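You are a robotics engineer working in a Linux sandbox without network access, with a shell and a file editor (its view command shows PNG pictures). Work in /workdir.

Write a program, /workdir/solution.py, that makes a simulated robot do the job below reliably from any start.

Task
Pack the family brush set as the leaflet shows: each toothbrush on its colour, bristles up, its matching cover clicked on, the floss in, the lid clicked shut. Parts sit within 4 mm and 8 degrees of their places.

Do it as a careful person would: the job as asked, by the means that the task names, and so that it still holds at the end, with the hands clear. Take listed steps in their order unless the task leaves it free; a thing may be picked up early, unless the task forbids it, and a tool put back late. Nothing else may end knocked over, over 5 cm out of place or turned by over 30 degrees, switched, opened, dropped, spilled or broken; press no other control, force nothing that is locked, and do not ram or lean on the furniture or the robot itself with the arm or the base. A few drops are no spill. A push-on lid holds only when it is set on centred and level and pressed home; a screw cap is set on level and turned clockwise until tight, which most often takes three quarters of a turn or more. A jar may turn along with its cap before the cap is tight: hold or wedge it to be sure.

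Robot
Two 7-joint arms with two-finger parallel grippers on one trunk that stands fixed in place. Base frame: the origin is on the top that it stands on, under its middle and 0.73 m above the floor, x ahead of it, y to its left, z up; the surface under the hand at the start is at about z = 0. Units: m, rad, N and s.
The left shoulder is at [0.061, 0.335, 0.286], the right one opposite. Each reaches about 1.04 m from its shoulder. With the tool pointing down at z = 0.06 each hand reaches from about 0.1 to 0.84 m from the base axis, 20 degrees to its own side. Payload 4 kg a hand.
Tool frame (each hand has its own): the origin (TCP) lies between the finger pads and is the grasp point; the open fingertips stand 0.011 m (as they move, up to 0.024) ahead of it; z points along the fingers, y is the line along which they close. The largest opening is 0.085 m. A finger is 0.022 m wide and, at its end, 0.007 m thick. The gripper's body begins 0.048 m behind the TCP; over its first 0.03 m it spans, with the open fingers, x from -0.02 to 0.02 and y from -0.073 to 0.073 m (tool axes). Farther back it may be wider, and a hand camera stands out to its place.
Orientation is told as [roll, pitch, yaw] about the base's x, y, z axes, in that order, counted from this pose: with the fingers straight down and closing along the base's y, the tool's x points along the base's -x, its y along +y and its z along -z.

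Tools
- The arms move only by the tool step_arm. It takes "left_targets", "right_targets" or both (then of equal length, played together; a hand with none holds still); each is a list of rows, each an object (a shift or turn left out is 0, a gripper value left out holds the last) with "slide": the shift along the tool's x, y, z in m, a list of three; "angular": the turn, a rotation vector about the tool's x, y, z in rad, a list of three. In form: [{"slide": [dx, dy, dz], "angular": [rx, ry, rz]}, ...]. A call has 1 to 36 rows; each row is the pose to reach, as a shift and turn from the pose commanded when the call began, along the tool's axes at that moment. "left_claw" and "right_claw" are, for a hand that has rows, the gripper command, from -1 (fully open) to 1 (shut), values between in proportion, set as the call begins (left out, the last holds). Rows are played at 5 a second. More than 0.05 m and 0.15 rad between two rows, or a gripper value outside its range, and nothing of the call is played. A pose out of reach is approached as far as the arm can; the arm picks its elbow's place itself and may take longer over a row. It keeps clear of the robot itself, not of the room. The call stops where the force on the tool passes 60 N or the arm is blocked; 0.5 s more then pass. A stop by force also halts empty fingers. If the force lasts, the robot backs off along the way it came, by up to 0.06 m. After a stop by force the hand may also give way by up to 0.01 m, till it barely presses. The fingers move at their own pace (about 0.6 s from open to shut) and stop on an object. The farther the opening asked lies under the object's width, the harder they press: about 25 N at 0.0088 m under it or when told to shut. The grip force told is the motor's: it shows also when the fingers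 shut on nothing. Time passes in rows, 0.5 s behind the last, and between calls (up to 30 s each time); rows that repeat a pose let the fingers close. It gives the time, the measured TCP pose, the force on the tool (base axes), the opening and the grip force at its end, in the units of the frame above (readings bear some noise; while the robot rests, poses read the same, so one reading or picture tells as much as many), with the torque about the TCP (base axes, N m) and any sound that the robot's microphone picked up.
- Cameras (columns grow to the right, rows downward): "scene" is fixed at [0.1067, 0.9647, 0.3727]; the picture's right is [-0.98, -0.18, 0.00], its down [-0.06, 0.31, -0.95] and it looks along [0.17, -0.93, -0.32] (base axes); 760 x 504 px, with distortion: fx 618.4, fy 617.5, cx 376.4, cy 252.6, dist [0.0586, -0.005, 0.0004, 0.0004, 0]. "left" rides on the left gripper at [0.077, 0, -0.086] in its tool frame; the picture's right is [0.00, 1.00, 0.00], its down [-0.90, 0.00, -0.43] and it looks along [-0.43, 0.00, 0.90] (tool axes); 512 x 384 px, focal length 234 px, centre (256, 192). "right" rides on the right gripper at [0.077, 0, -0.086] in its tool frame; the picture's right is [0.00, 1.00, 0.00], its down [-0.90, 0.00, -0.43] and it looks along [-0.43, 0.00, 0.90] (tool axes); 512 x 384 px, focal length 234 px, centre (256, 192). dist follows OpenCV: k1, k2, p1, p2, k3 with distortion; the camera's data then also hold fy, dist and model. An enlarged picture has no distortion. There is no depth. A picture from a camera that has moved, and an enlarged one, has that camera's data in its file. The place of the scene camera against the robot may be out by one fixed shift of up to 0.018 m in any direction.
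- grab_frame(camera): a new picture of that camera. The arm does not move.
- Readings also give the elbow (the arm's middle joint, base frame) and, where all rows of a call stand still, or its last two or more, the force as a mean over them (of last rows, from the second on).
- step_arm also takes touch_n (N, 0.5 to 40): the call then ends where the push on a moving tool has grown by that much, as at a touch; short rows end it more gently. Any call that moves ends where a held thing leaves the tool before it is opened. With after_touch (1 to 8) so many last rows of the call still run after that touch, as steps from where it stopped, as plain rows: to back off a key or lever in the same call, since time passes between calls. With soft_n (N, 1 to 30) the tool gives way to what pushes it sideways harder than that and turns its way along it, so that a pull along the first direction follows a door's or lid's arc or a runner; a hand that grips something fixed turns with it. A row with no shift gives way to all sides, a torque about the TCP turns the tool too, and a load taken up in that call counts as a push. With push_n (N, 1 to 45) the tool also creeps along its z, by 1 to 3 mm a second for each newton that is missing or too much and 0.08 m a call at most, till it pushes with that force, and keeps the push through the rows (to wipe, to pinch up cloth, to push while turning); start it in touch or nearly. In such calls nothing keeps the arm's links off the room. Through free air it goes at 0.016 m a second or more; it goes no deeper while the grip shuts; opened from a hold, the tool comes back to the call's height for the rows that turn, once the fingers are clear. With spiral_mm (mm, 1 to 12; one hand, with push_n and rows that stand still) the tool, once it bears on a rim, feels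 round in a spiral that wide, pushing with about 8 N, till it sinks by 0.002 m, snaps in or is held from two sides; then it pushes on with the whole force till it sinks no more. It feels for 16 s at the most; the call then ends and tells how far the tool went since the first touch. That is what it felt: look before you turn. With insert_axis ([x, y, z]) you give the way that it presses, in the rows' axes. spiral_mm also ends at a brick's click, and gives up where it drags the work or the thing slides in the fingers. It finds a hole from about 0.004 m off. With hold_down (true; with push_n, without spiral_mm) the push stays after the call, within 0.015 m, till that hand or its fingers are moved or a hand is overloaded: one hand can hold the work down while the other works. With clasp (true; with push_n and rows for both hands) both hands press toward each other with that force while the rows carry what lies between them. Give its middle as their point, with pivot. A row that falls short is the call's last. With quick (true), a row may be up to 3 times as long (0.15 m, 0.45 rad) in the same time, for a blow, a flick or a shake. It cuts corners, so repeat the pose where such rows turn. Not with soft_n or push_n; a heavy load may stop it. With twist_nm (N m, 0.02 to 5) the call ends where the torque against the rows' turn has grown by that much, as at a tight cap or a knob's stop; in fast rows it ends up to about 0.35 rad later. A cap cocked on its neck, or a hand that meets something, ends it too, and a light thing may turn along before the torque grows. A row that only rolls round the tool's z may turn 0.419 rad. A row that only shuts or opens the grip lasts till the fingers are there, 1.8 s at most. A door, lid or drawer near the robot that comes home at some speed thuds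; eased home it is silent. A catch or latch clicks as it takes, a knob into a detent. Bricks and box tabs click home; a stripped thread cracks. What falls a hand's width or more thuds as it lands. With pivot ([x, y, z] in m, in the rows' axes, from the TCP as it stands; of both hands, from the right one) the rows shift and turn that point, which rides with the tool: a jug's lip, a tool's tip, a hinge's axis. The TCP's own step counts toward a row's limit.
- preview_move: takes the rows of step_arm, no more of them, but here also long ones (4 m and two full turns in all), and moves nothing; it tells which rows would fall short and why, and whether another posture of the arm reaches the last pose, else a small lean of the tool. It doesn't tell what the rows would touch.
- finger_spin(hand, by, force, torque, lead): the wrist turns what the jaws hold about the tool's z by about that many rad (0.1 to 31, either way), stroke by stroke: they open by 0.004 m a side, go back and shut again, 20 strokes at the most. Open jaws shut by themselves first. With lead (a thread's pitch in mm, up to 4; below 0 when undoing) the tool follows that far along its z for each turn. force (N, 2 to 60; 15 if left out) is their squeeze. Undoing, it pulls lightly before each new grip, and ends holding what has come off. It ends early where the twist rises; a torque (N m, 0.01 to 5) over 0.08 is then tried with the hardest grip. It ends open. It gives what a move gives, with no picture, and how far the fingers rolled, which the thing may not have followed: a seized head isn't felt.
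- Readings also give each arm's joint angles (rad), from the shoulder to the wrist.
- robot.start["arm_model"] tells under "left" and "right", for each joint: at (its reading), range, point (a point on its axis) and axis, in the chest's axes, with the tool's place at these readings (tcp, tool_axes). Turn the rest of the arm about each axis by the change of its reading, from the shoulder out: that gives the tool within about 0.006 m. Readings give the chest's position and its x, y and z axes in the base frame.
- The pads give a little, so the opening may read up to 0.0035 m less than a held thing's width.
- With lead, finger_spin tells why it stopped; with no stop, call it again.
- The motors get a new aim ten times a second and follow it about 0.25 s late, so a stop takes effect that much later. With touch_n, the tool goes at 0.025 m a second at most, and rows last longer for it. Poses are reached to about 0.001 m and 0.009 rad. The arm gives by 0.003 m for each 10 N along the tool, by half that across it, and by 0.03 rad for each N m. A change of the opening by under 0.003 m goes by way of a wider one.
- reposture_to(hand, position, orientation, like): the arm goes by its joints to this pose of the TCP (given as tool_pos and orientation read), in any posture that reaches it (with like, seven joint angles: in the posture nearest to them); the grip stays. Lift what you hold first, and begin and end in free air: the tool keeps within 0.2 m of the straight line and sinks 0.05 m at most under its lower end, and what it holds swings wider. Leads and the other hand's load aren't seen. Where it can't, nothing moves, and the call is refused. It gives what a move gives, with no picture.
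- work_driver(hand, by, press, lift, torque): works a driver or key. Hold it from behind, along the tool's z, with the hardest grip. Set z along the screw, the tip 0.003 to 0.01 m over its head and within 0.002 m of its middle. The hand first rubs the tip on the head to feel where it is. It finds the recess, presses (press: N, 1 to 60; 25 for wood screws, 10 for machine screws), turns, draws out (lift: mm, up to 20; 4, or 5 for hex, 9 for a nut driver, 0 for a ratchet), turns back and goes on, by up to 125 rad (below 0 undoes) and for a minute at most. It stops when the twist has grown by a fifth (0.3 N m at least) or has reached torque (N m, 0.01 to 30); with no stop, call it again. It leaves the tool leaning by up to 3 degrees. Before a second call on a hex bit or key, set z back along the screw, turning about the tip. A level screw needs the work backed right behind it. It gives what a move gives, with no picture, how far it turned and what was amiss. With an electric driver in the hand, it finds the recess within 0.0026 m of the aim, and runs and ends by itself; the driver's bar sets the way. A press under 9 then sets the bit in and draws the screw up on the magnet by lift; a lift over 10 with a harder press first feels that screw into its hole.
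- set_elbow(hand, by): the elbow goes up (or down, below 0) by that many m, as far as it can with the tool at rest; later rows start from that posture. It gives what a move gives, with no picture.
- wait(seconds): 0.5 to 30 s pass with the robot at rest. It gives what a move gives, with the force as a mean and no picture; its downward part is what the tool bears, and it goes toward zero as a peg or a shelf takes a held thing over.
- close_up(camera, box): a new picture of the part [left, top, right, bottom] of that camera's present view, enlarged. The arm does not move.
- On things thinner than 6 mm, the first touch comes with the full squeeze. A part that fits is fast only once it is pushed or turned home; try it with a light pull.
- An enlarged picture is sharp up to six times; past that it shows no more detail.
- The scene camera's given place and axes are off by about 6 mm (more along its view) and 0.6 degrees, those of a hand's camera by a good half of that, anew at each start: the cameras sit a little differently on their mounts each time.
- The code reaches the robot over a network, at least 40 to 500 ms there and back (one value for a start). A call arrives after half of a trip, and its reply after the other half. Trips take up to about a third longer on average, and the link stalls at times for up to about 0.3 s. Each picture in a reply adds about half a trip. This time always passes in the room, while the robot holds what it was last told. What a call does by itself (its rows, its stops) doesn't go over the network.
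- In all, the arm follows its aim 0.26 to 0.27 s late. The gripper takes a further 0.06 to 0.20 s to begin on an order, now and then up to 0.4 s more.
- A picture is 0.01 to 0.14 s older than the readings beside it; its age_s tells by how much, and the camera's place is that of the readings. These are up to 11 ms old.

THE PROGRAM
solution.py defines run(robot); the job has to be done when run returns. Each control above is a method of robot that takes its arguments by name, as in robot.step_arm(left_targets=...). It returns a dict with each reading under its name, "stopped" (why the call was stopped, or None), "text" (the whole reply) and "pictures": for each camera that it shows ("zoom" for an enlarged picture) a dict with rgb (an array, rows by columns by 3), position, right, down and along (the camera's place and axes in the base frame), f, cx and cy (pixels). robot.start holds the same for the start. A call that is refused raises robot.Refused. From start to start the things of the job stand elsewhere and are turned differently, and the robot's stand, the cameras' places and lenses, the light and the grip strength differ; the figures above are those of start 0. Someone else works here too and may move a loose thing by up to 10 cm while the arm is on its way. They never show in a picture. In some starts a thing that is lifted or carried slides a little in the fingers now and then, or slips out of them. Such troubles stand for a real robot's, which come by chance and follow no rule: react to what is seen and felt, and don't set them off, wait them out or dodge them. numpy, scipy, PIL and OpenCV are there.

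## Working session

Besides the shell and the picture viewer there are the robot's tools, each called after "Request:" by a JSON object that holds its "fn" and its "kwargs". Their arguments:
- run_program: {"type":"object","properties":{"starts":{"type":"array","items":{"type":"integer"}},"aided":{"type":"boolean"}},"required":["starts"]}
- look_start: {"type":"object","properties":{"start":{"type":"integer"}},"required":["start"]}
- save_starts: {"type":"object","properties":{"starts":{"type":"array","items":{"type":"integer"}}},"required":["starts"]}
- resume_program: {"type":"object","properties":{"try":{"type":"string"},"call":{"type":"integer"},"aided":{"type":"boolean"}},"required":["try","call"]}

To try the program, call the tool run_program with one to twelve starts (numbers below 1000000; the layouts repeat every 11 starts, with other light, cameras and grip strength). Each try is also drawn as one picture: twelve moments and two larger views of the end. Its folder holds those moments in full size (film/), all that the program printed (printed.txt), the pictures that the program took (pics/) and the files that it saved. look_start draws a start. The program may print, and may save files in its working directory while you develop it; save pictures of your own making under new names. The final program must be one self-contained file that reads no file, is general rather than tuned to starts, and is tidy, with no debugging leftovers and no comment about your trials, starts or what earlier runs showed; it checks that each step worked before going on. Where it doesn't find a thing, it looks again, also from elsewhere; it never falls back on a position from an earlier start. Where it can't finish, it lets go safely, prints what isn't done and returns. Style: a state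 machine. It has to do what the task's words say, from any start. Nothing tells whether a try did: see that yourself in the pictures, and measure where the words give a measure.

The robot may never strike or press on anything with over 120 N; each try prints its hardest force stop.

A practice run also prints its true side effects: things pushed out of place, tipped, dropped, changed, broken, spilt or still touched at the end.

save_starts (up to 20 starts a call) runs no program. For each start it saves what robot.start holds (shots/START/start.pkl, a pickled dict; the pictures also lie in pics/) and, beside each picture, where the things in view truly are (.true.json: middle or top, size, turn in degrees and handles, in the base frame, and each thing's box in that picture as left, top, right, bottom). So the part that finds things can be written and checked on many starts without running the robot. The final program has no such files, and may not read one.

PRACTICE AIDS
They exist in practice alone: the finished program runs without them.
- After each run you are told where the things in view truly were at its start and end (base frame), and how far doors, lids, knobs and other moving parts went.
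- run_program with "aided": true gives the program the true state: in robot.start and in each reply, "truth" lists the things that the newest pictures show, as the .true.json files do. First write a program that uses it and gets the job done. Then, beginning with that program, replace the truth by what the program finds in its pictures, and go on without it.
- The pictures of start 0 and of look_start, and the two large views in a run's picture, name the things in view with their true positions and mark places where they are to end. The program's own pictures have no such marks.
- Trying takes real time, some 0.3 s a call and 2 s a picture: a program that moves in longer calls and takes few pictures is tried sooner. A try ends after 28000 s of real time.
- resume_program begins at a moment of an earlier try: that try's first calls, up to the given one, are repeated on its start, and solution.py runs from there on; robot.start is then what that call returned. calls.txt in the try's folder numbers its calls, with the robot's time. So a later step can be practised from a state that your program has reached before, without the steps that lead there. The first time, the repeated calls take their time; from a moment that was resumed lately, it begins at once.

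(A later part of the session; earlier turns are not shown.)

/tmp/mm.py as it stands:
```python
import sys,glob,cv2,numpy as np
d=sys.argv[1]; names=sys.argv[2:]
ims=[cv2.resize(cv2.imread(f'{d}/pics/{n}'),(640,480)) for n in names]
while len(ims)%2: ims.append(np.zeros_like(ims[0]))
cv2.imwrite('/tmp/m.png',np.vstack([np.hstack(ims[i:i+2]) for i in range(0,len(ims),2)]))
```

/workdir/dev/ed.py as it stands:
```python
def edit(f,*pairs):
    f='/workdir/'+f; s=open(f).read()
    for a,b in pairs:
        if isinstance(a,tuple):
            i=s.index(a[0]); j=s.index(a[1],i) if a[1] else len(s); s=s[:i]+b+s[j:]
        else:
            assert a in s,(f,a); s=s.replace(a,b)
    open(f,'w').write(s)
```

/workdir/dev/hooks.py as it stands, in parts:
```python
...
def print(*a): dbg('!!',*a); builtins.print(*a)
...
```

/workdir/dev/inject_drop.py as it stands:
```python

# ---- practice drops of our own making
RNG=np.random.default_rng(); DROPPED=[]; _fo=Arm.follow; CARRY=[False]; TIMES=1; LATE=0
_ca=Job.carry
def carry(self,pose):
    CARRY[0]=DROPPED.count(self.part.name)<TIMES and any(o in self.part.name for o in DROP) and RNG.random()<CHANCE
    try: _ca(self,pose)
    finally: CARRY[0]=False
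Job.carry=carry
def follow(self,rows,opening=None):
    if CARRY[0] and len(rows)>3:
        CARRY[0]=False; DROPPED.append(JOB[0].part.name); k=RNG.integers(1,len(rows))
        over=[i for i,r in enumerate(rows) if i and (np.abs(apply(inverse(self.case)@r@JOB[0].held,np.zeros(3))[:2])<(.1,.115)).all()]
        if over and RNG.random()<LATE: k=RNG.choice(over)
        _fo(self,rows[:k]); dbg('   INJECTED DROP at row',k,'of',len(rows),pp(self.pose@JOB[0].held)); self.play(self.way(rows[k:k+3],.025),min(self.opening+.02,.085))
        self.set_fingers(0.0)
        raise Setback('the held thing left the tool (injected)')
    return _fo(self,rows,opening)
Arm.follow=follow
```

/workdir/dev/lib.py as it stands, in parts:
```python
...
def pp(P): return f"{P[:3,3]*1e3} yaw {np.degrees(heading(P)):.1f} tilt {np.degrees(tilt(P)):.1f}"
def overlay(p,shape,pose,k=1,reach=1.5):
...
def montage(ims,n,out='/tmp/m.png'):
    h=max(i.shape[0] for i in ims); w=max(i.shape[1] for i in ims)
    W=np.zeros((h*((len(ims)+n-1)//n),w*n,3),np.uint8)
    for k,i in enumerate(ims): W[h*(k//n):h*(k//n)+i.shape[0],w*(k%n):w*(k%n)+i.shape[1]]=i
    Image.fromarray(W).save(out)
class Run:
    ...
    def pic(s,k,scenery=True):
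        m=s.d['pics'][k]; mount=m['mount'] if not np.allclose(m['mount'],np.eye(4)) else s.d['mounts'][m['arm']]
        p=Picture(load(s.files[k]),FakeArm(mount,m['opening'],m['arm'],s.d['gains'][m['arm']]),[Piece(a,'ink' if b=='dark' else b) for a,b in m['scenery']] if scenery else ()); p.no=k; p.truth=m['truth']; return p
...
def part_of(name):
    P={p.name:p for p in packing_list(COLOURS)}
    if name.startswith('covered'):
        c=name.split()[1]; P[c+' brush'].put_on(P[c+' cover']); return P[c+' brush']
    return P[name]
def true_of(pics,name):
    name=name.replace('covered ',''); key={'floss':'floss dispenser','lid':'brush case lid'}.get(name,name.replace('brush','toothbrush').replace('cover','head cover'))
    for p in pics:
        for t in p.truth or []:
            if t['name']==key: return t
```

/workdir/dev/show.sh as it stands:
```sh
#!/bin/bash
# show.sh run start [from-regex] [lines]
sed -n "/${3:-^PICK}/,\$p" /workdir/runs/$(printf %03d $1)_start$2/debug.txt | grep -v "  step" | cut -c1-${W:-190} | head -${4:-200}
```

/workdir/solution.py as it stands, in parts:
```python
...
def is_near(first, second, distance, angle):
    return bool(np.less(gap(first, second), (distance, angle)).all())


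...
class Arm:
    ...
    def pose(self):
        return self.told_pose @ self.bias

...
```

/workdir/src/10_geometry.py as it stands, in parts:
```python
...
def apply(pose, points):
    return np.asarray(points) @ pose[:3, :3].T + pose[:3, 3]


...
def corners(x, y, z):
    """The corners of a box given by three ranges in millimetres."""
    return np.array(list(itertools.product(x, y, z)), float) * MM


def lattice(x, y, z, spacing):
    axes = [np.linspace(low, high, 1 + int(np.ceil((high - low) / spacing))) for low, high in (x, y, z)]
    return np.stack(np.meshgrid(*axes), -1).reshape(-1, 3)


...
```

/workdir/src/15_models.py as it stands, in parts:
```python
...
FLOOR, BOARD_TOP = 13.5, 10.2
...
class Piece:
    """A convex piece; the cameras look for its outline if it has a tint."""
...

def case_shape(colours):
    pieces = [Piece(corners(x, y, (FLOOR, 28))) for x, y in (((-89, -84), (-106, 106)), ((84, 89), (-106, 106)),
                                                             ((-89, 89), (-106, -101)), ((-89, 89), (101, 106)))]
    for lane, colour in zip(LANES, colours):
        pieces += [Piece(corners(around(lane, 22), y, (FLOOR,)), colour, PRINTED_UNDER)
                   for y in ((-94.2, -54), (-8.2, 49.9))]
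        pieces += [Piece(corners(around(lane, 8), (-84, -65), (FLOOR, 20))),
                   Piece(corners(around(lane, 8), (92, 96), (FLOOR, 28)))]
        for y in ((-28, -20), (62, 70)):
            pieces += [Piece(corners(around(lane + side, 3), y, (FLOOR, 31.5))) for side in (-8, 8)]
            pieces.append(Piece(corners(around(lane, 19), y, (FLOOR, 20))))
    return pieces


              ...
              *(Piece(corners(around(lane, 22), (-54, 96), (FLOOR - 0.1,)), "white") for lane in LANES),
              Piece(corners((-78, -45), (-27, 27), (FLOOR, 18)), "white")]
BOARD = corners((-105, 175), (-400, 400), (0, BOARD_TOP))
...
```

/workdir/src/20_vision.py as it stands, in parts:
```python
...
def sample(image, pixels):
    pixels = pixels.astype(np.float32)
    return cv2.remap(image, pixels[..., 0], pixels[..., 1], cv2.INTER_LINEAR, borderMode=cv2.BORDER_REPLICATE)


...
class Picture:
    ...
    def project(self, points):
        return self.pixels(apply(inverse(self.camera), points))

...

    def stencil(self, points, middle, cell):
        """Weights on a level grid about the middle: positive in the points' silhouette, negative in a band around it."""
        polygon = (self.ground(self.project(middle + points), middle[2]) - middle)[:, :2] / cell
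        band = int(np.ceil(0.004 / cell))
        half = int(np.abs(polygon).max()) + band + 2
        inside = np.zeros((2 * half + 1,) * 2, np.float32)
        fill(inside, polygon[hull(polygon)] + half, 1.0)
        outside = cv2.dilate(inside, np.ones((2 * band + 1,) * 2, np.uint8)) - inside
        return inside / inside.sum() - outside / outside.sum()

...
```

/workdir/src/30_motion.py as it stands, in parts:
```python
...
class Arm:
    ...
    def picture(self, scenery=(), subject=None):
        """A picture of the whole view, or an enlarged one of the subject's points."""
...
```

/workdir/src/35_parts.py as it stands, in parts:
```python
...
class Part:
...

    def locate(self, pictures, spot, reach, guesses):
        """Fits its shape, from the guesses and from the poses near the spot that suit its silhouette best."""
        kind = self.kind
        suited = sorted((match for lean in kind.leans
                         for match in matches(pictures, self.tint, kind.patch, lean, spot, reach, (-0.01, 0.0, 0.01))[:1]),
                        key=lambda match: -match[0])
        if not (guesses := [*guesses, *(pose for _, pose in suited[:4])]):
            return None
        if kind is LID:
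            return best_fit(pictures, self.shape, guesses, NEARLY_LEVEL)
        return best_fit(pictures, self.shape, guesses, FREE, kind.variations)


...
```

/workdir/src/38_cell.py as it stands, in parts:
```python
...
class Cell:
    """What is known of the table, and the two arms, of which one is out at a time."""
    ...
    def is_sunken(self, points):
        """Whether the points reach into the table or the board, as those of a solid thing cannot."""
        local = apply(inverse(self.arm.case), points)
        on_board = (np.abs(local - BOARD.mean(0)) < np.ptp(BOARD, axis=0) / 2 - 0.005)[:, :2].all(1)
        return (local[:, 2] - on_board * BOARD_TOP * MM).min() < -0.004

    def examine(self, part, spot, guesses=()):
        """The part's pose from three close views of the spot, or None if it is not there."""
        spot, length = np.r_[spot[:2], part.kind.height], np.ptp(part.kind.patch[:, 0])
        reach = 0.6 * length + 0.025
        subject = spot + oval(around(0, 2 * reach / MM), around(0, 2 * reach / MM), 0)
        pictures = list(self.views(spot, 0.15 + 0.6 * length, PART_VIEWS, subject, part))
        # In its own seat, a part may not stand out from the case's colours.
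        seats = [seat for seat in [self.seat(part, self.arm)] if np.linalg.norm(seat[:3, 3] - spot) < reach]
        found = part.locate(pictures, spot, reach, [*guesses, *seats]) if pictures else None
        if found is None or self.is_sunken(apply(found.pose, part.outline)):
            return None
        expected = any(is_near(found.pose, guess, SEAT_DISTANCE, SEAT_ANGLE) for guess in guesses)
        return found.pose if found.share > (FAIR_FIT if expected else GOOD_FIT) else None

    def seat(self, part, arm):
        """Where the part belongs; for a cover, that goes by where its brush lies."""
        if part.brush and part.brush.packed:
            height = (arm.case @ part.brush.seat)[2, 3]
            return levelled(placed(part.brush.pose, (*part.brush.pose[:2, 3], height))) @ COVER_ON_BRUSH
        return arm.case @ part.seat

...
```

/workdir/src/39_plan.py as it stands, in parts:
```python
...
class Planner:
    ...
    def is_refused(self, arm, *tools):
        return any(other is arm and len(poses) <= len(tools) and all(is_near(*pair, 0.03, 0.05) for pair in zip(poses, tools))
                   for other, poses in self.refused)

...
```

View /tmp/m.png

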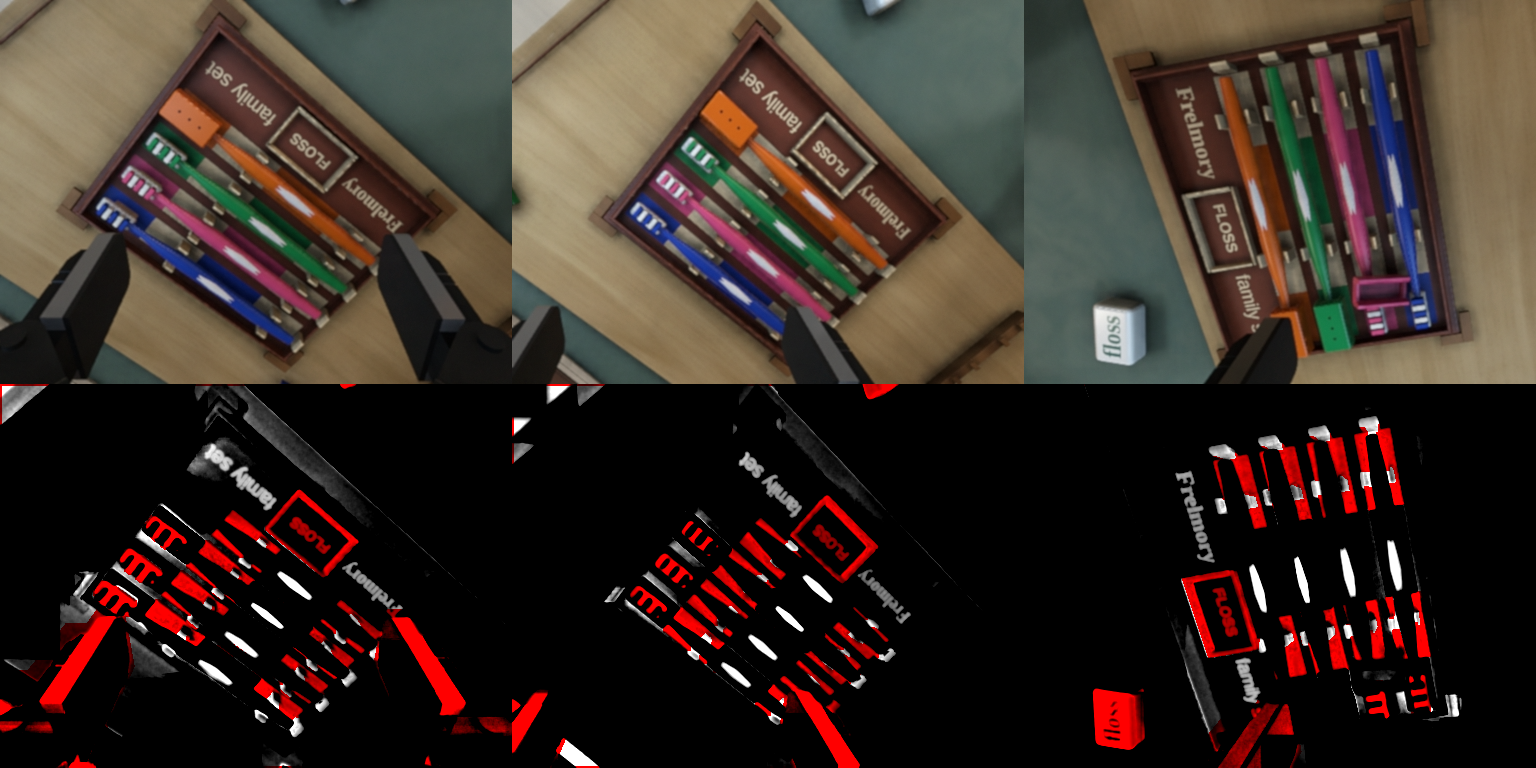

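```bash
cd /workdir; cat > /tmp/e.py <<'E'
from ed import edit
edit('src/15_models.py',
('''def case_shape(colours):
    pieces = [Piece(corners(x, y, (FLOOR, 28))) for x, y in (((-89, -84), (-106, 106)), ((84, 89), (-106, 106)),
                                                             ((-89, 89), (-106, -101)), ((-89, 89), (101, 106)))]
''','''def walls(x, y, z, thickness, tint=None):
    def sides(low, high):
        return (low, low + thickness), (high - thickness, high)

    return [Piece(corners(*plan, z), tint) for plan in (*zip(sides(*x), (y, y)), *zip((x, x), sides(*y)))]


def case_shape(colours):
    pieces = walls((-89, 89), (-106, 106), (FLOOR, 28), 5)
'''),
('''              Piece(corners((-78, -45), (-27, 27), (FLOOR, 18)), "white")]''','''              *walls((-78, -45), (-27, 27), (FLOOR, 18), 5, "white")]'''))
edit('src/20_vision.py',
('''    def stencil(self''','''    def filling(self, tint, points):
        """How much the picture looks like the tint at those of the points that nothing is known to hide."""
        pixels = self.project(points[None])
        return sample(self.likeness(tint), pixels)[sample(self.tops, pixels) < points[:, 2] + 0.003]

    def stencil(self'''))
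edit('src/35_parts.py',
('''    def locate(self''','''    def fills(self, pictures, pose):
        """Whether its outline, in this pose, is mostly filled with its tint."""
        patch = self.kind.patch
        points = apply(pose, lattice(*zip(patch.min(0), patch.max(0)), 0.004))
        seen = np.concatenate([picture.filling(self.tint, points) for picture in pictures])
        return seen.sum() > 0.45 * len(seen)

    def locate(self'''))
edit('src/38_cell.py',
('''        if found is None or self.is_sunken(apply(found.pose, part.outline)):''','''        if found is None or self.is_sunken(apply(found.pose, part.outline)) or not part.fills(pictures, found.pose):'''))
E
./py /tmp/e.py; cat > /tmp/a.py <<'E'
from lib import *
out={}
def fillv(part,pics,pose):
    patch=part.kind.patch; points=apply(pose, lattice(*zip(patch.min(0), patch.max(0)), 0.004))
    s=np.concatenate([p.filling(part.tint,points) for p in pics]); return s.mean() if len(s) else -1
for n,sts in ((28,(23,26,27,28,29,30)),(29,(26,31,32,33,35,36))):
  for st in sts:
    r=Run(n,st); case=r.d['cases']['left']
    class C: arm=type('A',(),{'case':case})
    for e in r.log:
        if e['what']=='examine' and e['share']>.55:
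            part=part_of(e['name']); pics=[r.pic(k) for k in e['pics']]; t=true_of(pics,e['name'])
            ok=t is not None and np.linalg.norm(np.array(t['centre'])[:2]-e['pose'][:2,3])<.005
            f=fillv(part,pics,e['pose']); s=Cell.is_sunken(C,apply(e['pose'],part.outline))
            out.setdefault((e['name'].split()[-1],ok),[]).append(round(f,2))
            if not ok or s or f<.62: print(n,st,e['name'],e['pics'],'ok',ok,f"share {e['share']:.2f} fill {f:.2f} sunk {s}",pp(e['pose']))
for k,v in out.items(): print(k,len(v),sorted(v)[:6])
r=Run(29,31); part=part_of('floss'); case=r.d['cases']['left']; seat=case@part.seat
for e in r.log:
    if e['what']=='verify' and e['name']=='covered orange brush' and e['pics'][0]<134:
        pics=[r.pic(k) for k in e['pics']]
        f=part.locate(pics,seat[:3,3],.052,[seat]); print(e['pics'],pp(f.pose),f.share,f.sought,fillv(part,pics,f.pose))
E
./py /tmp/a.py
```

```text
28 23 lid [121, 122, 123] ok False share 0.60 fill 0.68 sunk False [326.18 -48.13  52.34] yaw 47.5 tilt 0.0
28 27 lid [45, 46, 47] ok False share 0.60 fill 0.61 sunk False [ 364.89 -170.94   45.19] yaw 96.4 tilt 0.0
28 28 floss [111, 112, 113] ok True share 0.67 fill 0.77 sunk True [416.27 324.45   7.25] yaw 126.6 tilt 88.8
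28 28 lid [135, 136, 137] ok False share 0.66 fill 0.70 sunk False [ 326.19 -293.59   45.34] yaw 98.0 tilt 0.0
29 31 pink cover [90, 91, 92] ok False share 0.70 fill 0.82 sunk True [319.23 109.74  16.47] yaw 138.0 tilt 97.3
29 31 floss [137, 138, 139] ok False share 0.61 fill 0.26 sunk True [262.65 182.6   11.03] yaw 179.8 tilt 65.4
29 31 floss [142, 143, 144] ok False share 0.73 fill 0.64 sunk True [177.39 473.02  -5.25] yaw 90.0 tilt 118.2
29 31 floss [145, 146, 147] ok False share 0.61 fill 0.65 sunk True [182.84 473.08  -0.79] yaw -90.1 tilt 97.2
29 31 floss [167, 168, 169] ok False share 0.62 fill 0.37 sunk True [343.99 170.71   8.94] yaw 90.2 tilt 82.6
29 31 floss [186, 187, 188] ok False share 0.68 fill 0.71 sunk True [ 182.14 -116.98   17.02] yaw 90.0 tilt 104.3
29 31 floss [195, 196, 197] ok False share 0.61 fill 0.69 sunk True [183.64 472.98  -1.36] yaw -90.0 tilt 88.1
29 31 floss [203, 204, 205] ok False share 0.60 fill 0.62 sunk True [180.65 538.98  -7.78] yaw 89.9 tilt 90.9
29 31 floss [217, 218, 219] ok False share 0.70 fill 0.34 sunk True [342.07 170.72   9.82] yaw 90.2 tilt 94.2
29 31 floss [223, 224, 225] ok False share 0.64 fill 0.22 sunk True [317.03 179.6    3.59] yaw -90.7 tilt 89.7
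29 31 floss [236, 237, 238] ok False share 0.70 fill 0.74 sunk True [ 185.61 -117.09   12.1 ] yaw -90.0 tilt 162.6
29 33 orange cover [75, 76, 77] ok True share 0.64 fill 0.54 sunk False [322.38  32.91  16.7 ] yaw 24.7 tilt 178.2
29 33 green cover [108, 109, 110] ok False share 0.90 fill 0.78 sunk True [397.03 203.46  16.54] yaw 0.4 tilt 163.3
29 35 floss [145, 146, 147] ok False share 0.61 fill 0.61 sunk True [318.43  75.71  27.09] yaw 98.5 tilt 90.8
('brush', np.True_) 59 [np.float32(0.65), np.float32(0.68), np.float32(0.69), np.float32(0.69), np.float32(0.69), np.float32(0.69)]
('cover', np.True_) 105 [np.float32(0.54), np.float32(0.63), np.float32(0.67), np.float32(0.69), np.float32(0.72), np.float32(0.74)]
('floss', np.True_) 26 [np.float32(0.72), np.float32(0.73), np.float32(0.76), np.float32(0.77), np.float32(0.77), np.float32(0.78)]
('lid', np.True_) 27 [np.float32(0.77), np.float32(0.83), np.float32(0.86), np.float32(0.87), np.float32(0.87), np.float32(0.89)]
('lid', np.False_) 3 [np.float32(0.61), np.float32(0.68), np.float32(0.7)]
('cover', np.False_) 2 [np.float32(0.78), np.float32(0.82)]
('floss', np.False_) 11 [np.float32(0.22), np.float32(0.26), np.float32(0.34), np.float32(0.37), np.float32(0.61), np.float32(0.62)]
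[77, 78, 79] [215.77 167.88  28.18] yaw -90.1 tilt 176.0 0.7339449541284404 109 0.2513399
[83, 84, 85] [214.69 167.38  28.28] yaw -90.4 tilt 178.3 0.8165137614678899 109 0.24430043
[87, 88, 89] [208.66 165.54  14.27] yaw -91.4 tilt 175.1 0.9552238805970149 67 0.3797806
[111, 112, 113] [215.58 167.7   29.04] yaw -90.7 tilt 171.9 0.7747747747747747 111 0.2563358
[115, 116, 117] [211.46 170.36  22.42] yaw 86.8 tilt 138.8 0.7631578947368421 76 0.3551008
[124, 125, 126] [214.92 168.38  27.57] yaw -90.5 tilt 176.8 0.8796296296296297 108 0.24126731
[130, 131, 132] [214.96 168.4   27.93] yaw -90.5 tilt 178.6 0.7454545454545455 110 0.24667923
```

```bash
cd /workdir; grep -A8 "pics \[108, 109, 110\]" runs/029_start33/debug.txt | grep -v "  step" | cut -c1-220; grep -A8 "pics \[90, 91, 92\]" runs/029_start31/debug.txt | grep -v "  step"| cut -c1-220;  cat > /tmp/a.py <<'E'
from lib import *
ims=[]
for st,pp_ in ((33,[108,109,110]),(31,[90,91,92]),(33,[75,76,77])):
    r=Run(29,st); e=[e for e in r.log if e['pics']==pp_][0]; part=part_of(e['name'])
    for k in pp_: ims.append(overlay(r.pic(k),part.shape,e['pose']))
montage(ims,3)
E
./py /tmp/a.py
```

```text
   examine green cover pics [108, 109, 110] [397.  203.5  16.5] yaw 0.4 tilt 163.3 share 0.90/72 TRUE [389. 211.  17.] yaw 89.0 tilt 0
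   plan left cost 7.3 grip [  7.1   0.  -26.4] z [-0.26, 0.0, 0.97] x [0.97, 0.0, 0.26] w 19 open 35 to [370.3   9.3  17.5] yaw 0.0 tilt 180.0 (2 calls)
PICK green cover call 587 t 623
   pick green cover pics [111] [-6.4  0.2 -0.6] rot [-0.4  1.1  3.9] share 0.33/89 TRUE [389. 211.  17.] yaw 89.0 tilt 0 bias [ 0.1  0.6 -0.6]
!! Could not take it (green cover): it is no longer where it was
RECOVER green cover call 590 t 649
SEARCH green cover call 592 t 652
      preview 593 ['left_targets'] (row 8: joint 6, 7 at its end (1 is at the shoulder); short by 0.015 m and 0.157 rad; another posture of the arm reaches
   examine pink cover pics [90, 91, 92] [319.2 109.7  16.5] yaw 138.0 tilt 97.3 share 0.70/47 TRUE [315. 113.  31.] yaw 164.0 tilt 152
   no plan 0 calls
MAKE_ROOM pink cover call 484 t 638
!! Could not make room for the hand (pink cover): no grip reaches it
RECOVER pink cover call 484 t 638
SEARCH pink cover call 486 t 644
   examine pink cover pics [93, 94, 95] [314. 113.  31.] yaw 163.6 tilt 152.6 share 0.92/232 TRUE [315. 113.  31.] yaw 164.0 tilt 152
   plan left cost 7.5 grip [  6.   -0.  -24.8] z [-0.0, 0.0, 1.0] x [-1.0, 0.0, -0.0] w 19 open 35 to [369.4   9.6  17.4] yaw 0.0 tilt 180.0 (2 calls)
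```

View /tmp/m.png

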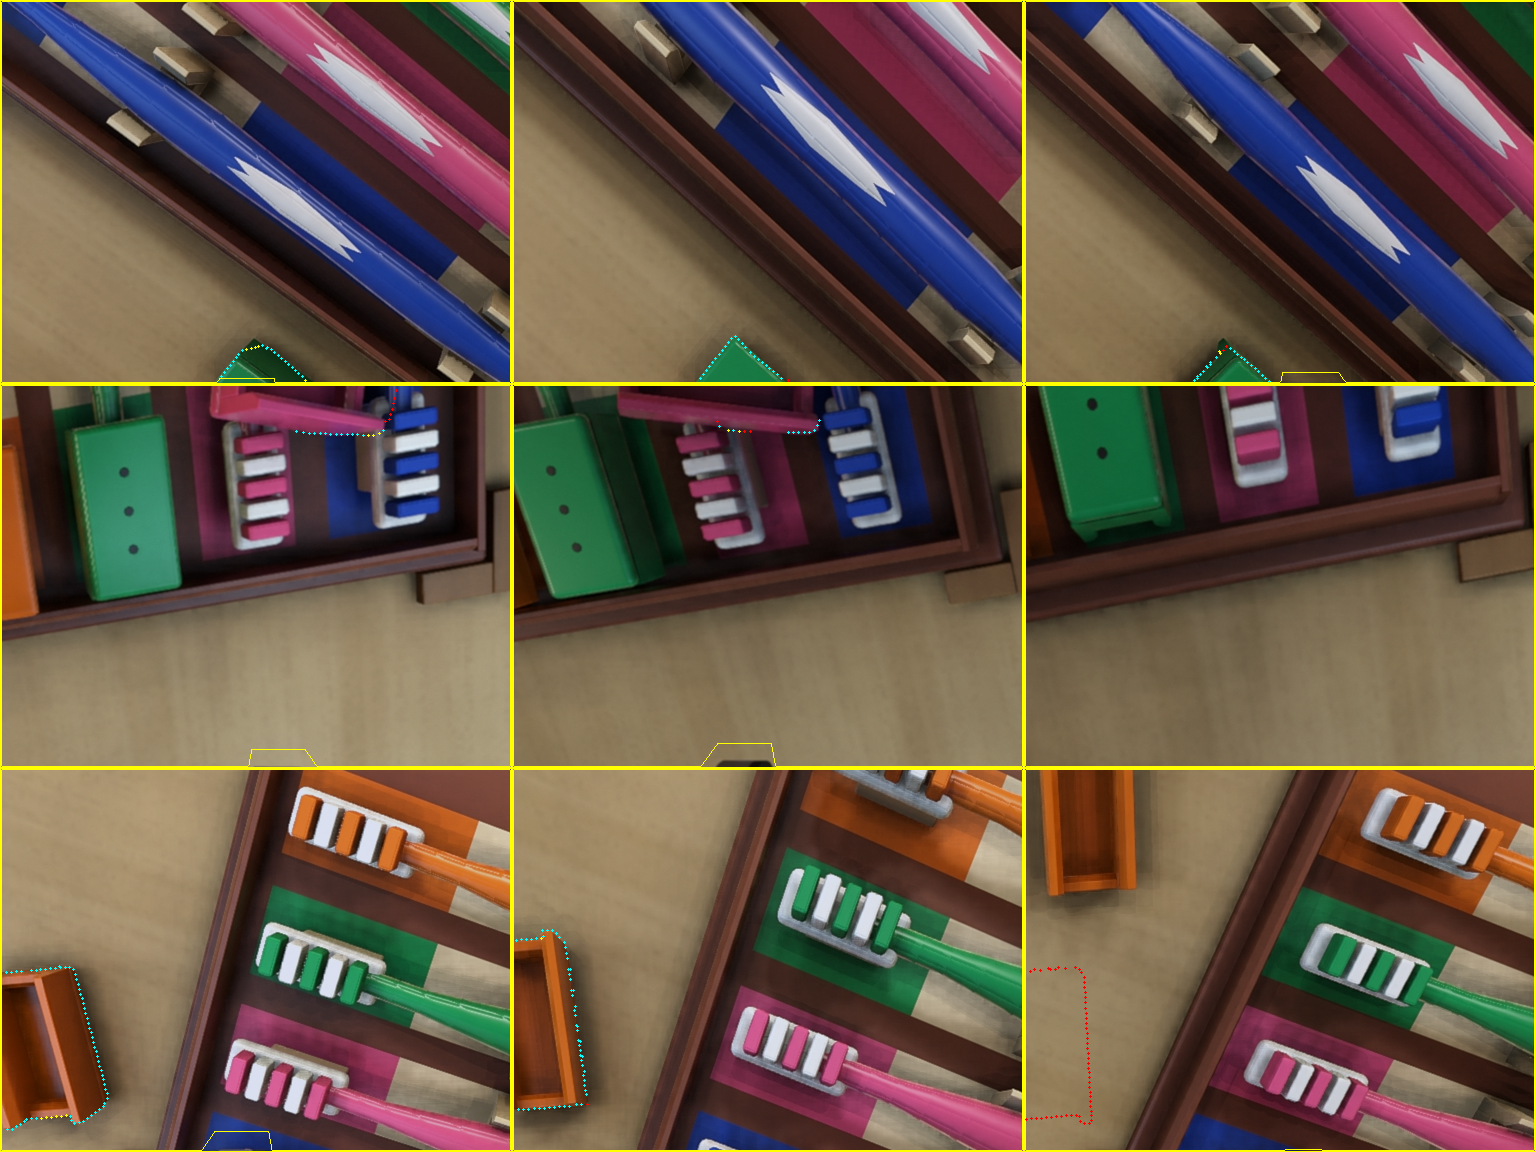

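```bash
cd /workdir; cat > /tmp/e.py <<'E'
from ed import edit
edit('src/38_cell.py',
('''    def examine(self, part, spot, guesses=()):
        """The part's pose from three close views of the spot, or None if it is not there."""''','''    def examine(self, part, spot, guesses=(), may_move_on=True):
        """The part's pose from three close views of the spot, or None; seen at their edge, it is examined anew."""'''),
('''        if found is None or self.is_sunken''','''        if found and may_move_on and found.share > 0.45 and np.linalg.norm(found.pose[:2, 3] - spot[:2]) > 0.032:
            return self.examine(part, found.pose[:3, 3], may_move_on=False)
        if found is None or self.is_sunken'''))
edit('src/39_plan.py',
('''        return any(other is arm and len(poses) <= len(tools) and all(is_near(*pair, 0.03, 0.05) for pair in zip(poses, tools))
                   for other, poses in self.refused)''','''        return any(all(is_near(*pair, 0.03, 0.05) for pair in zip(poses, tools))
                   for other, poses in self.refused if other is arm and len(poses) <= len(tools))'''))
E
./py /tmp/e.py; ./build; cat dev/inject_drop.py >> solution.py; echo "DROP=['brush','floss','lid']; CHANCE=.6; LATE=.6" >> solution.py
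```

```text
(no output)
```

Request:
{"fn": "run_program", "kwargs": {"starts": [26,31,34,35,36,37,38,40], "aided": true}}

```text
start 26: the program ran to its end; ended at 697 s after 679 calls; force stops 0; side effects: none; picture: runs/030_start26/film.png
truly, at the start (base frame, m): blue toothbrush middle [0.265, 0.329, 0.026], turned -90.0 degrees; pink toothbrush middle [0.365, 0.329, 0.026], turned -90.0 degrees; green toothbrush middle [0.215, 0.329, 0.026], turned -90.0 degrees; orange toothbrush middle [0.315, 0.329, 0.026], turned -90.0 degrees; floss dispenser middle [0.413, 0.322, 0.019], turned -21.0 degrees; pink head cover middle [0.41, 0.134, 0.017], turned -144.0 degrees; green head cover middle [0.399, -0.046, 0.017], turned -47.0 degrees; orange head cover middle [0.428, 0.073, 0.017], turned -22.0 degrees; brush case lid middle [0.331, -0.205, 0.032], turned 104.0 degrees; brush set board middle [0.31, 0.07, 0.012], turned -90.0 degrees; brush case middle [0.275, 0.07, 0.019], turned -90.0 degrees; brush set leaflet middle [0.606, 0.052, 0.133], turned -91.0 degrees; slip printer middle [0.425, 0.84, 0.064], turned -90.0 degrees; blue plug middle [0.258, 0.772, 0.006], turned -90.0 degrees
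truly, at the end (base frame, m): blue toothbrush middle [0.338, 0.07, 0.026], turned -90.0 degrees; pink toothbrush middle [0.308, 0.069, 0.026], turned -91.0 degrees; green toothbrush middle [0.278, 0.069, 0.026], turned -90.0 degrees; orange toothbrush middle [0.248, 0.068, 0.026], turned -90.0 degrees; floss dispenser middle [0.214, 0.071, 0.023], turned -90.0 degrees; blue head cover middle [0.338, -0.007, 0.028], turned -90.0 degrees; pink head cover middle [0.307, -0.008, 0.028], turned -90.0 degrees; green head cover middle [0.278, -0.007, 0.028], turned -90.0 degrees; orange head cover middle [0.248, -0.008, 0.028], turned -90.0 degrees; brush case lid middle [0.276, 0.07, 0.036], turned 90.0 degrees; blue plug middle [0.258, 0.772, 0.006], turned -90.0 degrees; slip printer middle [0.425, 0.84, 0.064], turned -90.0 degrees
Could not put it in its place and press it home (green brush): the held thing left the tool (injected)
Could not take it (pink brush): the fingers met something
Could not put it in its place and press it home (floss): the held thing left the tool (injected)
The set is packed and the lid has clicked shut.

start 31: the program ran to its end; ended at 915 s after 745 calls; force stops 0; side effects: none; picture: runs/030_start31/film.png
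truly, at the start (base frame, m): blue toothbrush middle [0.265, 0.429, 0.026], turned -90.0 degrees; pink toothbrush middle [0.365, 0.429, 0.026], turned -90.0 degrees; green toothbrush middle [0.215, 0.429, 0.026], turned -90.0 degrees; orange toothbrush middle [0.315, 0.429, 0.026], turned -90.0 degrees; blue head cover middle [0.389, 0.308, 0.017], turned 94.0 degrees; pink head cover middle [0.435, 0.349, 0.017], turned 7.0 degrees; green head cover middle [0.398, -0.014, 0.017], turned -116.0 degrees; orange head cover middle [0.418, -0.081, 0.017], turned 27.0 degrees; brush case lid middle [0.241, -0.113, 0.032], turned -15.0 degrees; brush set leaflet middle [0.598, 0.207, 0.133], turned -95.0 degrees; brush case middle [0.275, 0.17, 0.019], turned -90.0 degrees; brush set board middle [0.31, 0.17, 0.012], turned -90.0 degrees
truly, at the end (base frame, m): blue toothbrush middle [0.337, 0.169, 0.026], turned -91.0 degrees; pink toothbrush middle [0.307, 0.17, 0.026], turned -91.0 degrees; green toothbrush middle [0.277, 0.167, 0.026], turned -91.0 degrees; orange toothbrush middle [0.247, 0.169, 0.026], turned -90.0 degrees; floss dispenser middle [0.213, 0.17, 0.023], turned -90.0 degrees; blue head cover middle [0.336, 0.093, 0.028], turned 89.0 degrees; pink head cover middle [0.307, 0.093, 0.028], turned -90.0 degrees; green head cover middle [0.276, 0.091, 0.028], turned -91.0 degrees; orange head cover middle [0.247, 0.092, 0.028], turned 90.0 degrees; brush case lid middle [0.274, 0.169, 0.036], turned -90.0 degrees; slip printer middle [0.425, 0.94, 0.064], turned -90.0 degrees
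Could not put it in its place and press it home (green brush): the held thing left the tool (injected)
Could not put it in its place and press it home (pink brush): the held thing left the tool (injected)
Could not put it in its place and press it home (lid): the held thing left the tool (injected)
The set is packed and the lid has clicked shut.

start 34: the program ran to its end; ended at 407 s after 365 calls; force stops 0; side effects: none; picture: runs/030_start34/film.png
truly, at the start (base frame, m): blue toothbrush middle [0.265, 0.429, 0.026], turned -90.0 degrees; pink toothbrush middle [0.365, 0.429, 0.026], turned -90.0 degrees; green toothbrush middle [0.215, 0.429, 0.026], turned -90.0 degrees; orange toothbrush middle [0.315, 0.429, 0.026], turned -90.0 degrees; floss dispenser middle [0.085, 0.231, 0.009], turned -175.0 degrees; blue head cover middle [0.42, 0.084, 0.017], turned 29.0 degrees; pink head cover middle [0.455, 0.171, 0.015], turned 133.0 degrees; green head cover middle [0.281, 0.304, 0.017], turned -176.0 degrees; orange head cover middle [0.428, 0.422, 0.017], turned 103.0 degrees; brush case lid middle [0.331, -0.159, 0.032], turned 30.0 degrees; brush set leaflet middle [0.603, 0.283, 0.133], turned -88.0 degrees; brush set board middle [0.31, 0.17, 0.012], turned -90.0 degrees; brush case middle [0.275, 0.17, 0.019], turned -90.0 degrees; slip printer middle [0.425, 0.94, 0.064], turned -90.0 degrees
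truly, at the end (base frame, m): blue toothbrush middle [0.265, 0.429, 0.026], turned -90.0 degrees; pink toothbrush middle [0.365, 0.429, 0.026], turned -90.0 degrees; green toothbrush middle [0.268, 0.208, 0.033], turned -90.0 degrees; orange toothbrush middle [0.247, 0.17, 0.026], turned -90.0 degrees; floss dispenser middle [0.085, 0.231, 0.009], turned -175.0 degrees; blue head cover middle [0.42, 0.084, 0.017], turned 29.0 degrees; pink head cover middle [0.455, 0.171, 0.015], turned 133.0 degrees; green head cover middle [0.281, 0.304, 0.017], turned -176.0 degrees; orange head cover middle [0.428, 0.422, 0.017], turned 103.0 degrees; brush case lid middle [0.331, -0.159, 0.032], turned 30.0 degrees
Could not put it in its place and press it home (green brush): the held thing left the tool (injected)
Could not make room for the hand (green brush): no grip reaches it
Could not make room for the hand (green brush): no grip reaches it
Could not make room for the hand (green brush): no grip reaches it
Could not make room for the hand (green brush): no grip reaches it
Could not make room for the hand (green brush): no grip reaches it
Could not make room for the hand (green brush): no grip reaches it
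Could not make room for the hand (green brush): no grip reaches it
Not packed: green brush, pink brush, blue brush, orange cover, green cover, pink cover, blue cover, floss, lid.

start 35: the program ran to its end; ended at 1103 s after 942 calls; force stops 0; side effects: none; picture: runs/030_start35/film.png
truly, at the start (base frame, m): blue toothbrush middle [0.265, 0.229, 0.026], turned -90.0 degrees; pink toothbrush middle [0.365, 0.229, 0.026], turned -90.0 degrees; green toothbrush middle [0.215, 0.229, 0.026], turned -90.0 degrees; orange toothbrush middle [0.315, 0.229, 0.026], turned -90.0 degrees; floss dispenser middle [0.47, 0.226, 0.015], turned 39.0 degrees; pink head cover middle [0.128, 0.198, 0.007], turned 133.0 degrees; green head cover middle [0.456, 0.048, 0.015], turned -33.0 degrees; orange head cover middle [0.447, -0.151, 0.017], turned 132.0 degrees; brush case lid middle [0.359, -0.33, 0.032], turned 94.0 degrees; brush set board middle [0.31, -0.03, 0.012], turned -90.0 degrees; brush case middle [0.275, -0.03, 0.019], turned -90.0 degrees; brush set leaflet middle [0.612, -0.035, 0.133], turned -92.0 degrees
truly, at the end (base frame, m): blue toothbrush middle [0.337, -0.03, 0.026], turned -90.0 degrees; pink toothbrush middle [0.307, -0.031, 0.026], turned -90.0 degrees; green toothbrush middle [0.277, -0.031, 0.026], turned -90.0 degrees; orange toothbrush middle [0.247, -0.031, 0.026], turned -91.0 degrees; floss dispenser middle [0.213, -0.031, 0.023], turned -90.0 degrees; blue head cover middle [0.338, -0.107, 0.028], turned 89.0 degrees; pink head cover middle [0.307, -0.108, 0.028], turned -90.0 degrees; green head cover middle [0.277, -0.107, 0.029], turned -90.0 degrees; orange head cover middle [0.246, -0.108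, 0.028], turned 90.0 degrees; brush case lid middle [0.274, -0.031, 0.036], turned -90.0 degrees
Could not put it in its place and press it home (orange brush): the held thing left the tool (injected)
Could not put it in its place and press it home (green brush): the held thing left the tool (injected)
Could not put it in its place and press it home (pink brush): the held thing left the tool (injected)
Could not put it in its place and press it home (blue brush): the held thing left the tool (injected)
Could not put it in its place and press it home (floss): the held thing left the tool (injected)
Could not put it in its place and press it home (lid): stopped in row 1 (right hand): the held thing left the tool; the commanded pose is now the measured one
Could not put it in its place and press it home (lid): stopped in row 8 (right hand): the held thing left the tool; the commanded pose is now the measured one
The set is packed and the lid has clicked shut.

start 36: the program ran to its end; ended at 1146 s after 946 calls; force stops 0; side effects: none; picture: runs/030_start36/film.png
truly, at the start (base frame, m): blue toothbrush middle [0.265, 0.229, 0.026], turned -90.0 degrees; pink toothbrush middle [0.365, 0.229, 0.026], turned -90.0 degrees; green toothbrush middle [0.215, 0.229, 0.026], turned -90.0 degrees; orange toothbrush middle [0.315, 0.229, 0.026], turned -90.0 degrees; floss dispenser middle [0.145, 0.145, 0.014], turned 147.0 degrees; blue head cover middle [0.455, -0.054, 0.015], turned -135.0 degrees; pink head cover middle [0.386, -0.226, 0.017], turned 69.0 degrees; green head cover middle [0.465, -0.226, 0.01], turned 110.0 degrees; orange head cover middle [0.466, 0.198, 0.01], turned 102.0 degrees; brush case lid middle [0.248, -0.38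, 0.03], turned -164.0 degrees; brush set board middle [0.31, -0.03, 0.012], turned -90.0 degrees; brush case middle [0.275, -0.03, 0.019], turned -90.0 degrees; brush set leaflet middle [0.603, 0.039, 0.133], turned -94.0 degrees
truly, at the end (base frame, m): blue toothbrush middle [0.338, -0.029, 0.026], turned -90.0 degrees; pink toothbrush middle [0.308, -0.027, 0.026], turned -90.0 degrees; green toothbrush middle [0.278, -0.03, 0.026], turned -90.0 degrees; orange toothbrush middle [0.248, -0.029, 0.026], turned -90.0 degrees; floss dispenser middle [0.214, -0.029, 0.023], turned -91.0 degrees; blue head cover middle [0.338, -0.106, 0.029], turned -90.0 degrees; pink head cover middle [0.308, -0.104, 0.029], turned -91.0 degrees; green head cover middle [0.277, -0.106, 0.029], turned 90.0 degrees; orange head cover middle [0.247, -0.106, 0.028], turned -91.0 degrees; brush case lid middle [0.275, -0.029, 0.036], turned -90.0 degrees
Could not put it in its place and press it home (orange brush): the held thing left the tool (injected)
Could not put it in its place and press it home (pink brush): the held thing left the tool (injected)
Could not put it in its place and press it home (floss): stopped in row 13 (right hand): the held thing left the tool; the commanded pose is now the measured one
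Could not put it in its place and press it home (lid): the held thing left the tool (injected)
Could not put it in its place and press it home (lid): stopped in row 1 (right hand): the held thing left the tool; the commanded pose is now the measured one
The set is packed and the lid has clicked shut.

start 37: the program ran to its end; ended at 1145 s after 897 calls; force stops 0; side effects: none; picture: runs/030_start37/film.png
truly, at the start (base frame, m): blue toothbrush middle [0.265, 0.329, 0.026], turned -90.0 degrees; pink toothbrush middle [0.365, 0.329, 0.026], turned -90.0 degrees; green toothbrush middle [0.215, 0.329, 0.026], turned -90.0 degrees; orange toothbrush middle [0.315, 0.329, 0.026], turned -90.0 degrees; floss dispenser middle [0.413, 0.322, 0.019], turned -21.0 degrees; blue head cover middle [0.184, -0.071, 0.017], turned 43.0 degrees; pink head cover middle [0.41, 0.134, 0.017], turned -144.0 degrees; green head cover middle [0.399, -0.046, 0.017], turned -47.0 degrees; orange head cover middle [0.428, 0.073, 0.017], turned -22.0 degrees; brush case lid middle [0.331, -0.205, 0.032], turned 104.0 degrees; brush set leaflet middle [0.606, 0.052, 0.133], turned -91.0 degrees; brush case middle [0.275, 0.07, 0.019], turned -90.0 degrees; brush set board middle [0.31, 0.07, 0.012], turned -90.0 degrees; slip printer middle [0.425, 0.84, 0.064], turned -90.0 degrees; blue plug middle [0.258, 0.772, 0.006], turned -90.0 degrees
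truly, at the end (base frame, m): blue toothbrush middle [0.337, 0.069, 0.026], turned -90.0 degrees; pink toothbrush middle [0.307, 0.07, 0.026], turned -91.0 degrees; green toothbrush middle [0.278, 0.07, 0.026], turned -90.0 degrees; orange toothbrush middle [0.247, 0.07, 0.026], turned -91.0 degrees; floss dispenser middle [0.214, 0.071, 0.023], turned -90.0 degrees; blue head cover middle [0.338, -0.007, 0.028], turned -90.0 degrees; pink head cover middle [0.306, -0.007, 0.028], turned -91.0 degrees; green head cover middle [0.278, -0.007, 0.028], turned 91.0 degrees; orange head cover middle [0.246, -0.007, 0.028], turned -90.0 degrees; brush case lid middle [0.274, 0.071, 0.036], turned 90.0 degrees
Could not put it in its place and press it home (orange brush): the held thing left the tool (injected)
Could not put it in its place and press it home (orange brush): stopped in row 7 (left hand): the held thing left the tool; the commanded pose is now the measured one
Could not put it in its place and press it home (pink brush): the held thing left the tool (injected)
Could not put it in its place and press it home (pink brush): stopped in row 8 (left hand): the held thing left the tool; the commanded pose is now the measured one
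Could not take it (floss): it is no longer where it was
Could not put it in its place and press it home (floss): the held thing left the tool (injected)
Could not put it in its place and press it home (lid): stopped in row 9 (left hand): the held thing left the tool; the commanded pose is now the measured one
The set is packed and the lid has clicked shut.

start 38: the program ran to its end; ended at 825 s after 805 calls; force stops 0; side effects: none; picture: runs/030_start38/film.png
truly, at the start (base frame, m): blue toothbrush middle [0.265, 0.329, 0.026], turned -90.0 degrees; pink toothbrush middle [0.365, 0.329, 0.026], turned -90.0 degrees; green toothbrush middle [0.215, 0.329, 0.026], turned -90.0 degrees; orange toothbrush middle [0.315, 0.329, 0.026], turned -90.0 degrees; floss dispenser middle [0.161, 0.242, 0.017], turned -150.0 degrees; pink head cover middle [0.181, 0.354, 0.017], turned -69.0 degrees; green head cover middle [0.334, 0.209, 0.017], turned -13.0 degrees; orange head cover middle [0.466, 0.192, 0.011], turned -65.0 degrees; brush case lid middle [0.36, -0.22, 0.032], turned -85.0 degrees; brush set leaflet middle [0.61, 0.059, 0.133], turned -90.0 degrees; brush set board middle [0.31, 0.07, 0.012], turned -90.0 degrees; brush case middle [0.275, 0.07, 0.019], turned -90.0 degrees; slip printer middle [0.425, 0.84, 0.064], turned -90.0 degrees; blue plug middle [0.258, 0.772, 0.006], turned -90.0 degrees
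truly, at the end (base frame, m): blue toothbrush middle [0.338, 0.069, 0.026], turned -90.0 degrees; pink toothbrush middle [0.308, 0.069, 0.026], turned -90.0 degrees; green toothbrush middle [0.277, 0.068, 0.026], turned -91.0 degrees; orange toothbrush middle [0.247, 0.068, 0.026], turned -91.0 degrees; floss dispenser middle [0.213, 0.069, 0.023], turned -90.0 degrees; blue head cover middle [0.338, -0.008, 0.028], turned 90.0 degrees; pink head cover middle [0.308, -0.008, 0.028], turned -89.0 degrees; green head cover middle [0.276, -0.009, 0.028], turned -90.0 degrees; orange head cover middle [0.246, -0.009, 0.028], turned 90.0 degrees; brush case lid middle [0.275, 0.069, 0.036], turned 90.0 degrees; blue plug middle [0.258, 0.772, 0.006], turned -90.0 degrees; slip printer middle [0.425, 0.84, 0.064], turned -90.0 degrees
Could not find a part and measure how it lies (floss): the right arm has no free way
Could not put it in its place and press it home (orange brush): the held thing left the tool (injected)
Could not put it in its place and press it home (floss): the held thing left the tool (injected)
Could not put it in its place and press it home (lid): the held thing left the tool (injected)
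The set is packed and the lid has clicked shut.

start 40: the program ran to its end; ended at 1044 s after 901 calls; force stops 0; side effects: none; picture: runs/030_start40/film.png
truly, at the start (base frame, m): blue toothbrush middle [0.215, 0.379, 0.026], turned -90.0 degrees; pink toothbrush middle [0.315, 0.379, 0.026], turned -90.0 degrees; green toothbrush middle [0.165, 0.379, 0.026], turned -90.0 degrees; orange toothbrush middle [0.265, 0.379, 0.026], turned -90.0 degrees; floss dispenser middle [0.382, 0.339, 0.019], turned -115.0 degrees; blue head cover middle [0.411, 0.175, 0.013], turned 35.0 degrees; pink head cover middle [0.359, -0.025, 0.017], turned 151.0 degrees; green head cover middle [0.414, 0.127, 0.011], turned -44.0 degrees; orange head cover middle [0.372, 0.456, 0.017], turned -44.0 degrees; brush case lid middle [0.193, -0.116, 0.032], turned -169.0 degrees; brush set leaflet middle [0.557, 0.148, 0.133], turned -87.0 degrees; brush set board middle [0.26, 0.12, 0.012], turned -90.0 degrees; brush case middle [0.225, 0.12, 0.019], turned -90.0 degrees; slip printer middle [0.375, 0.89, 0.064], turned -90.0 degrees
truly, at the end (base frame, m): blue toothbrush middle [0.289, 0.12, 0.026], turned -90.0 degrees; pink toothbrush middle [0.259, 0.121, 0.026], turned -90.0 degrees; green toothbrush middle [0.229, 0.12, 0.026], turned -91.0 degrees; orange toothbrush middle [0.198, 0.119, 0.026], turned -90.0 degrees; floss dispenser middle [0.165, 0.12, 0.023], turned -90.0 degrees; blue head cover middle [0.29, 0.044, 0.028], turned -90.0 degrees; pink head cover middle [0.259, 0.044, 0.029], turned 90.0 degrees; green head cover middle [0.228, 0.043, 0.028], turned 89.0 degrees; orange head cover middle [0.198, 0.043, 0.028],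 turned 90.0 degrees; brush case lid middle [0.226, 0.12, 0.036], turned 90.0 degrees; slip printer middle [0.375, 0.89, 0.064], turned -90.0 degrees
Could not put it in its place and press it home (orange brush): the held thing left the tool (injected)
Could not set it down, to take it anew (green brush): the held thing left the tool (injected)
Could not put it in its place and press it home (pink brush): the held thing left the tool (injected)
Could not put it in its place and press it home (blue brush): the held thing left the tool (injected)
Could not put it in its place and press it home (floss): the held thing left the tool (injected)
The set is packed and the lid has clicked shut.
```

```bash
cd /workdir; W=230 dev/show.sh 30 34 'PICK green brush' 30; for d in runs/030_*; do echo $d unwinds $(grep -c "unwind" $d/debug.txt) mirrored $(grep unwind $d/debug.txt | awk -F'[][,]' '{if ($4>2||$4<-2) n++} END{print n+0}') previews $(grep -c "preview" $d/debug.txt) short $(grep -c SHORT $d/debug.txt); done; python3 /tmp/mm.py runs/030_start34 $(ls runs/030_start34/pics | grep png | tail -4)
```

```text
PICK green brush call 249 t 299
   pick green brush pics [52] [ 1.  -0.5 -0. ] rot [-0. -0.  0.] share 0.90/277 TRUE [215. 429.  26.] yaw -90.0 tilt 0 bias [-0.1  0.2 -0. ]
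SEAT green brush call 258 t 315
   INJECTED DROP at row 9 of 12 [266.  216.3  54.3] yaw 90.1 tilt 0.3
!! Could not put it in its place and press it home (green brush): the held thing left the tool (injected)
RECOVER green brush call 262 t 320
VERIFY green brush call 264 t 322
SEARCH green brush call 274 t 327
   examine green brush pics [56, 57, 58] [267.7 208.1  34. ] yaw 90.2 tilt 0.0 share 0.92/703 TRUE [268. 208.  33.] yaw -90.0 tilt 1
   examine green brush pics [59, 60, 61] [267.8 208.2  33.1] yaw 90.2 tilt 0.0 share 0.88/748 TRUE [268. 208.  33.] yaw -90.0 tilt 1
   no plan 0 calls
MAKE_ROOM green brush call 294 t 341
!! Could not make room for the hand (green brush): no grip reaches it
RECOVER green brush call 294 t 341
SEARCH green brush call 295 t 346
   examine green brush pics [62, 63, 64] [267.8 208.1  33.5] yaw 90.2 tilt 0.0 share 0.89/746 TRUE [268. 208.  33.] yaw -90.0 tilt 1
   no plan 0 calls
MAKE_ROOM green brush call 305 t 350
   no plan 0 calls
!! Could not make room for the hand (green brush): no grip reaches it
RECOVER green brush call 305 t 350
SEARCH green brush call 306 t 355
   examine green brush pics [65, 66, 67] [267.6 208.3  33.8] yaw 90.2 tilt 0.0 share 0.89/751 TRUE [268. 208.  33.] yaw -90.0 tilt 1
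   no plan 0 calls
MAKE_ROOM green brush call 316 t 359
   no plan 0 calls
!! Could not make room for the hand (green brush): no grip reaches it
RECOVER green brush call 316 t 359
SEARCH green brush call 317 t 364
   examine green brush pics [68, 69, 70] [267.8 208.3  33.7] yaw 90.2 tilt 0.0 share 0.90/755 TRUE [268. 208.  33.] yaw -90.0 tilt 1
runs/030_start26 unwinds 1 mirrored 0 previews 2 short 0
runs/030_start31 unwinds 4 mirrored 0 previews 2 short 0
runs/030_start34 unwinds 5 mirrored 0 previews 6 short 0
runs/030_start35 unwinds 13 mirrored 0 previews 2 short 0
runs/030_start36 unwinds 5 mirrored 0 previews 0 short 0
runs/030_start37 unwinds 7 mirrored 0 previews 2 short 0
runs/030_start38 unwinds 3 mirrored 0 previews 56 short 0
runs/030_start40 unwinds 8 mirrored 0 previews 4 short 0
```

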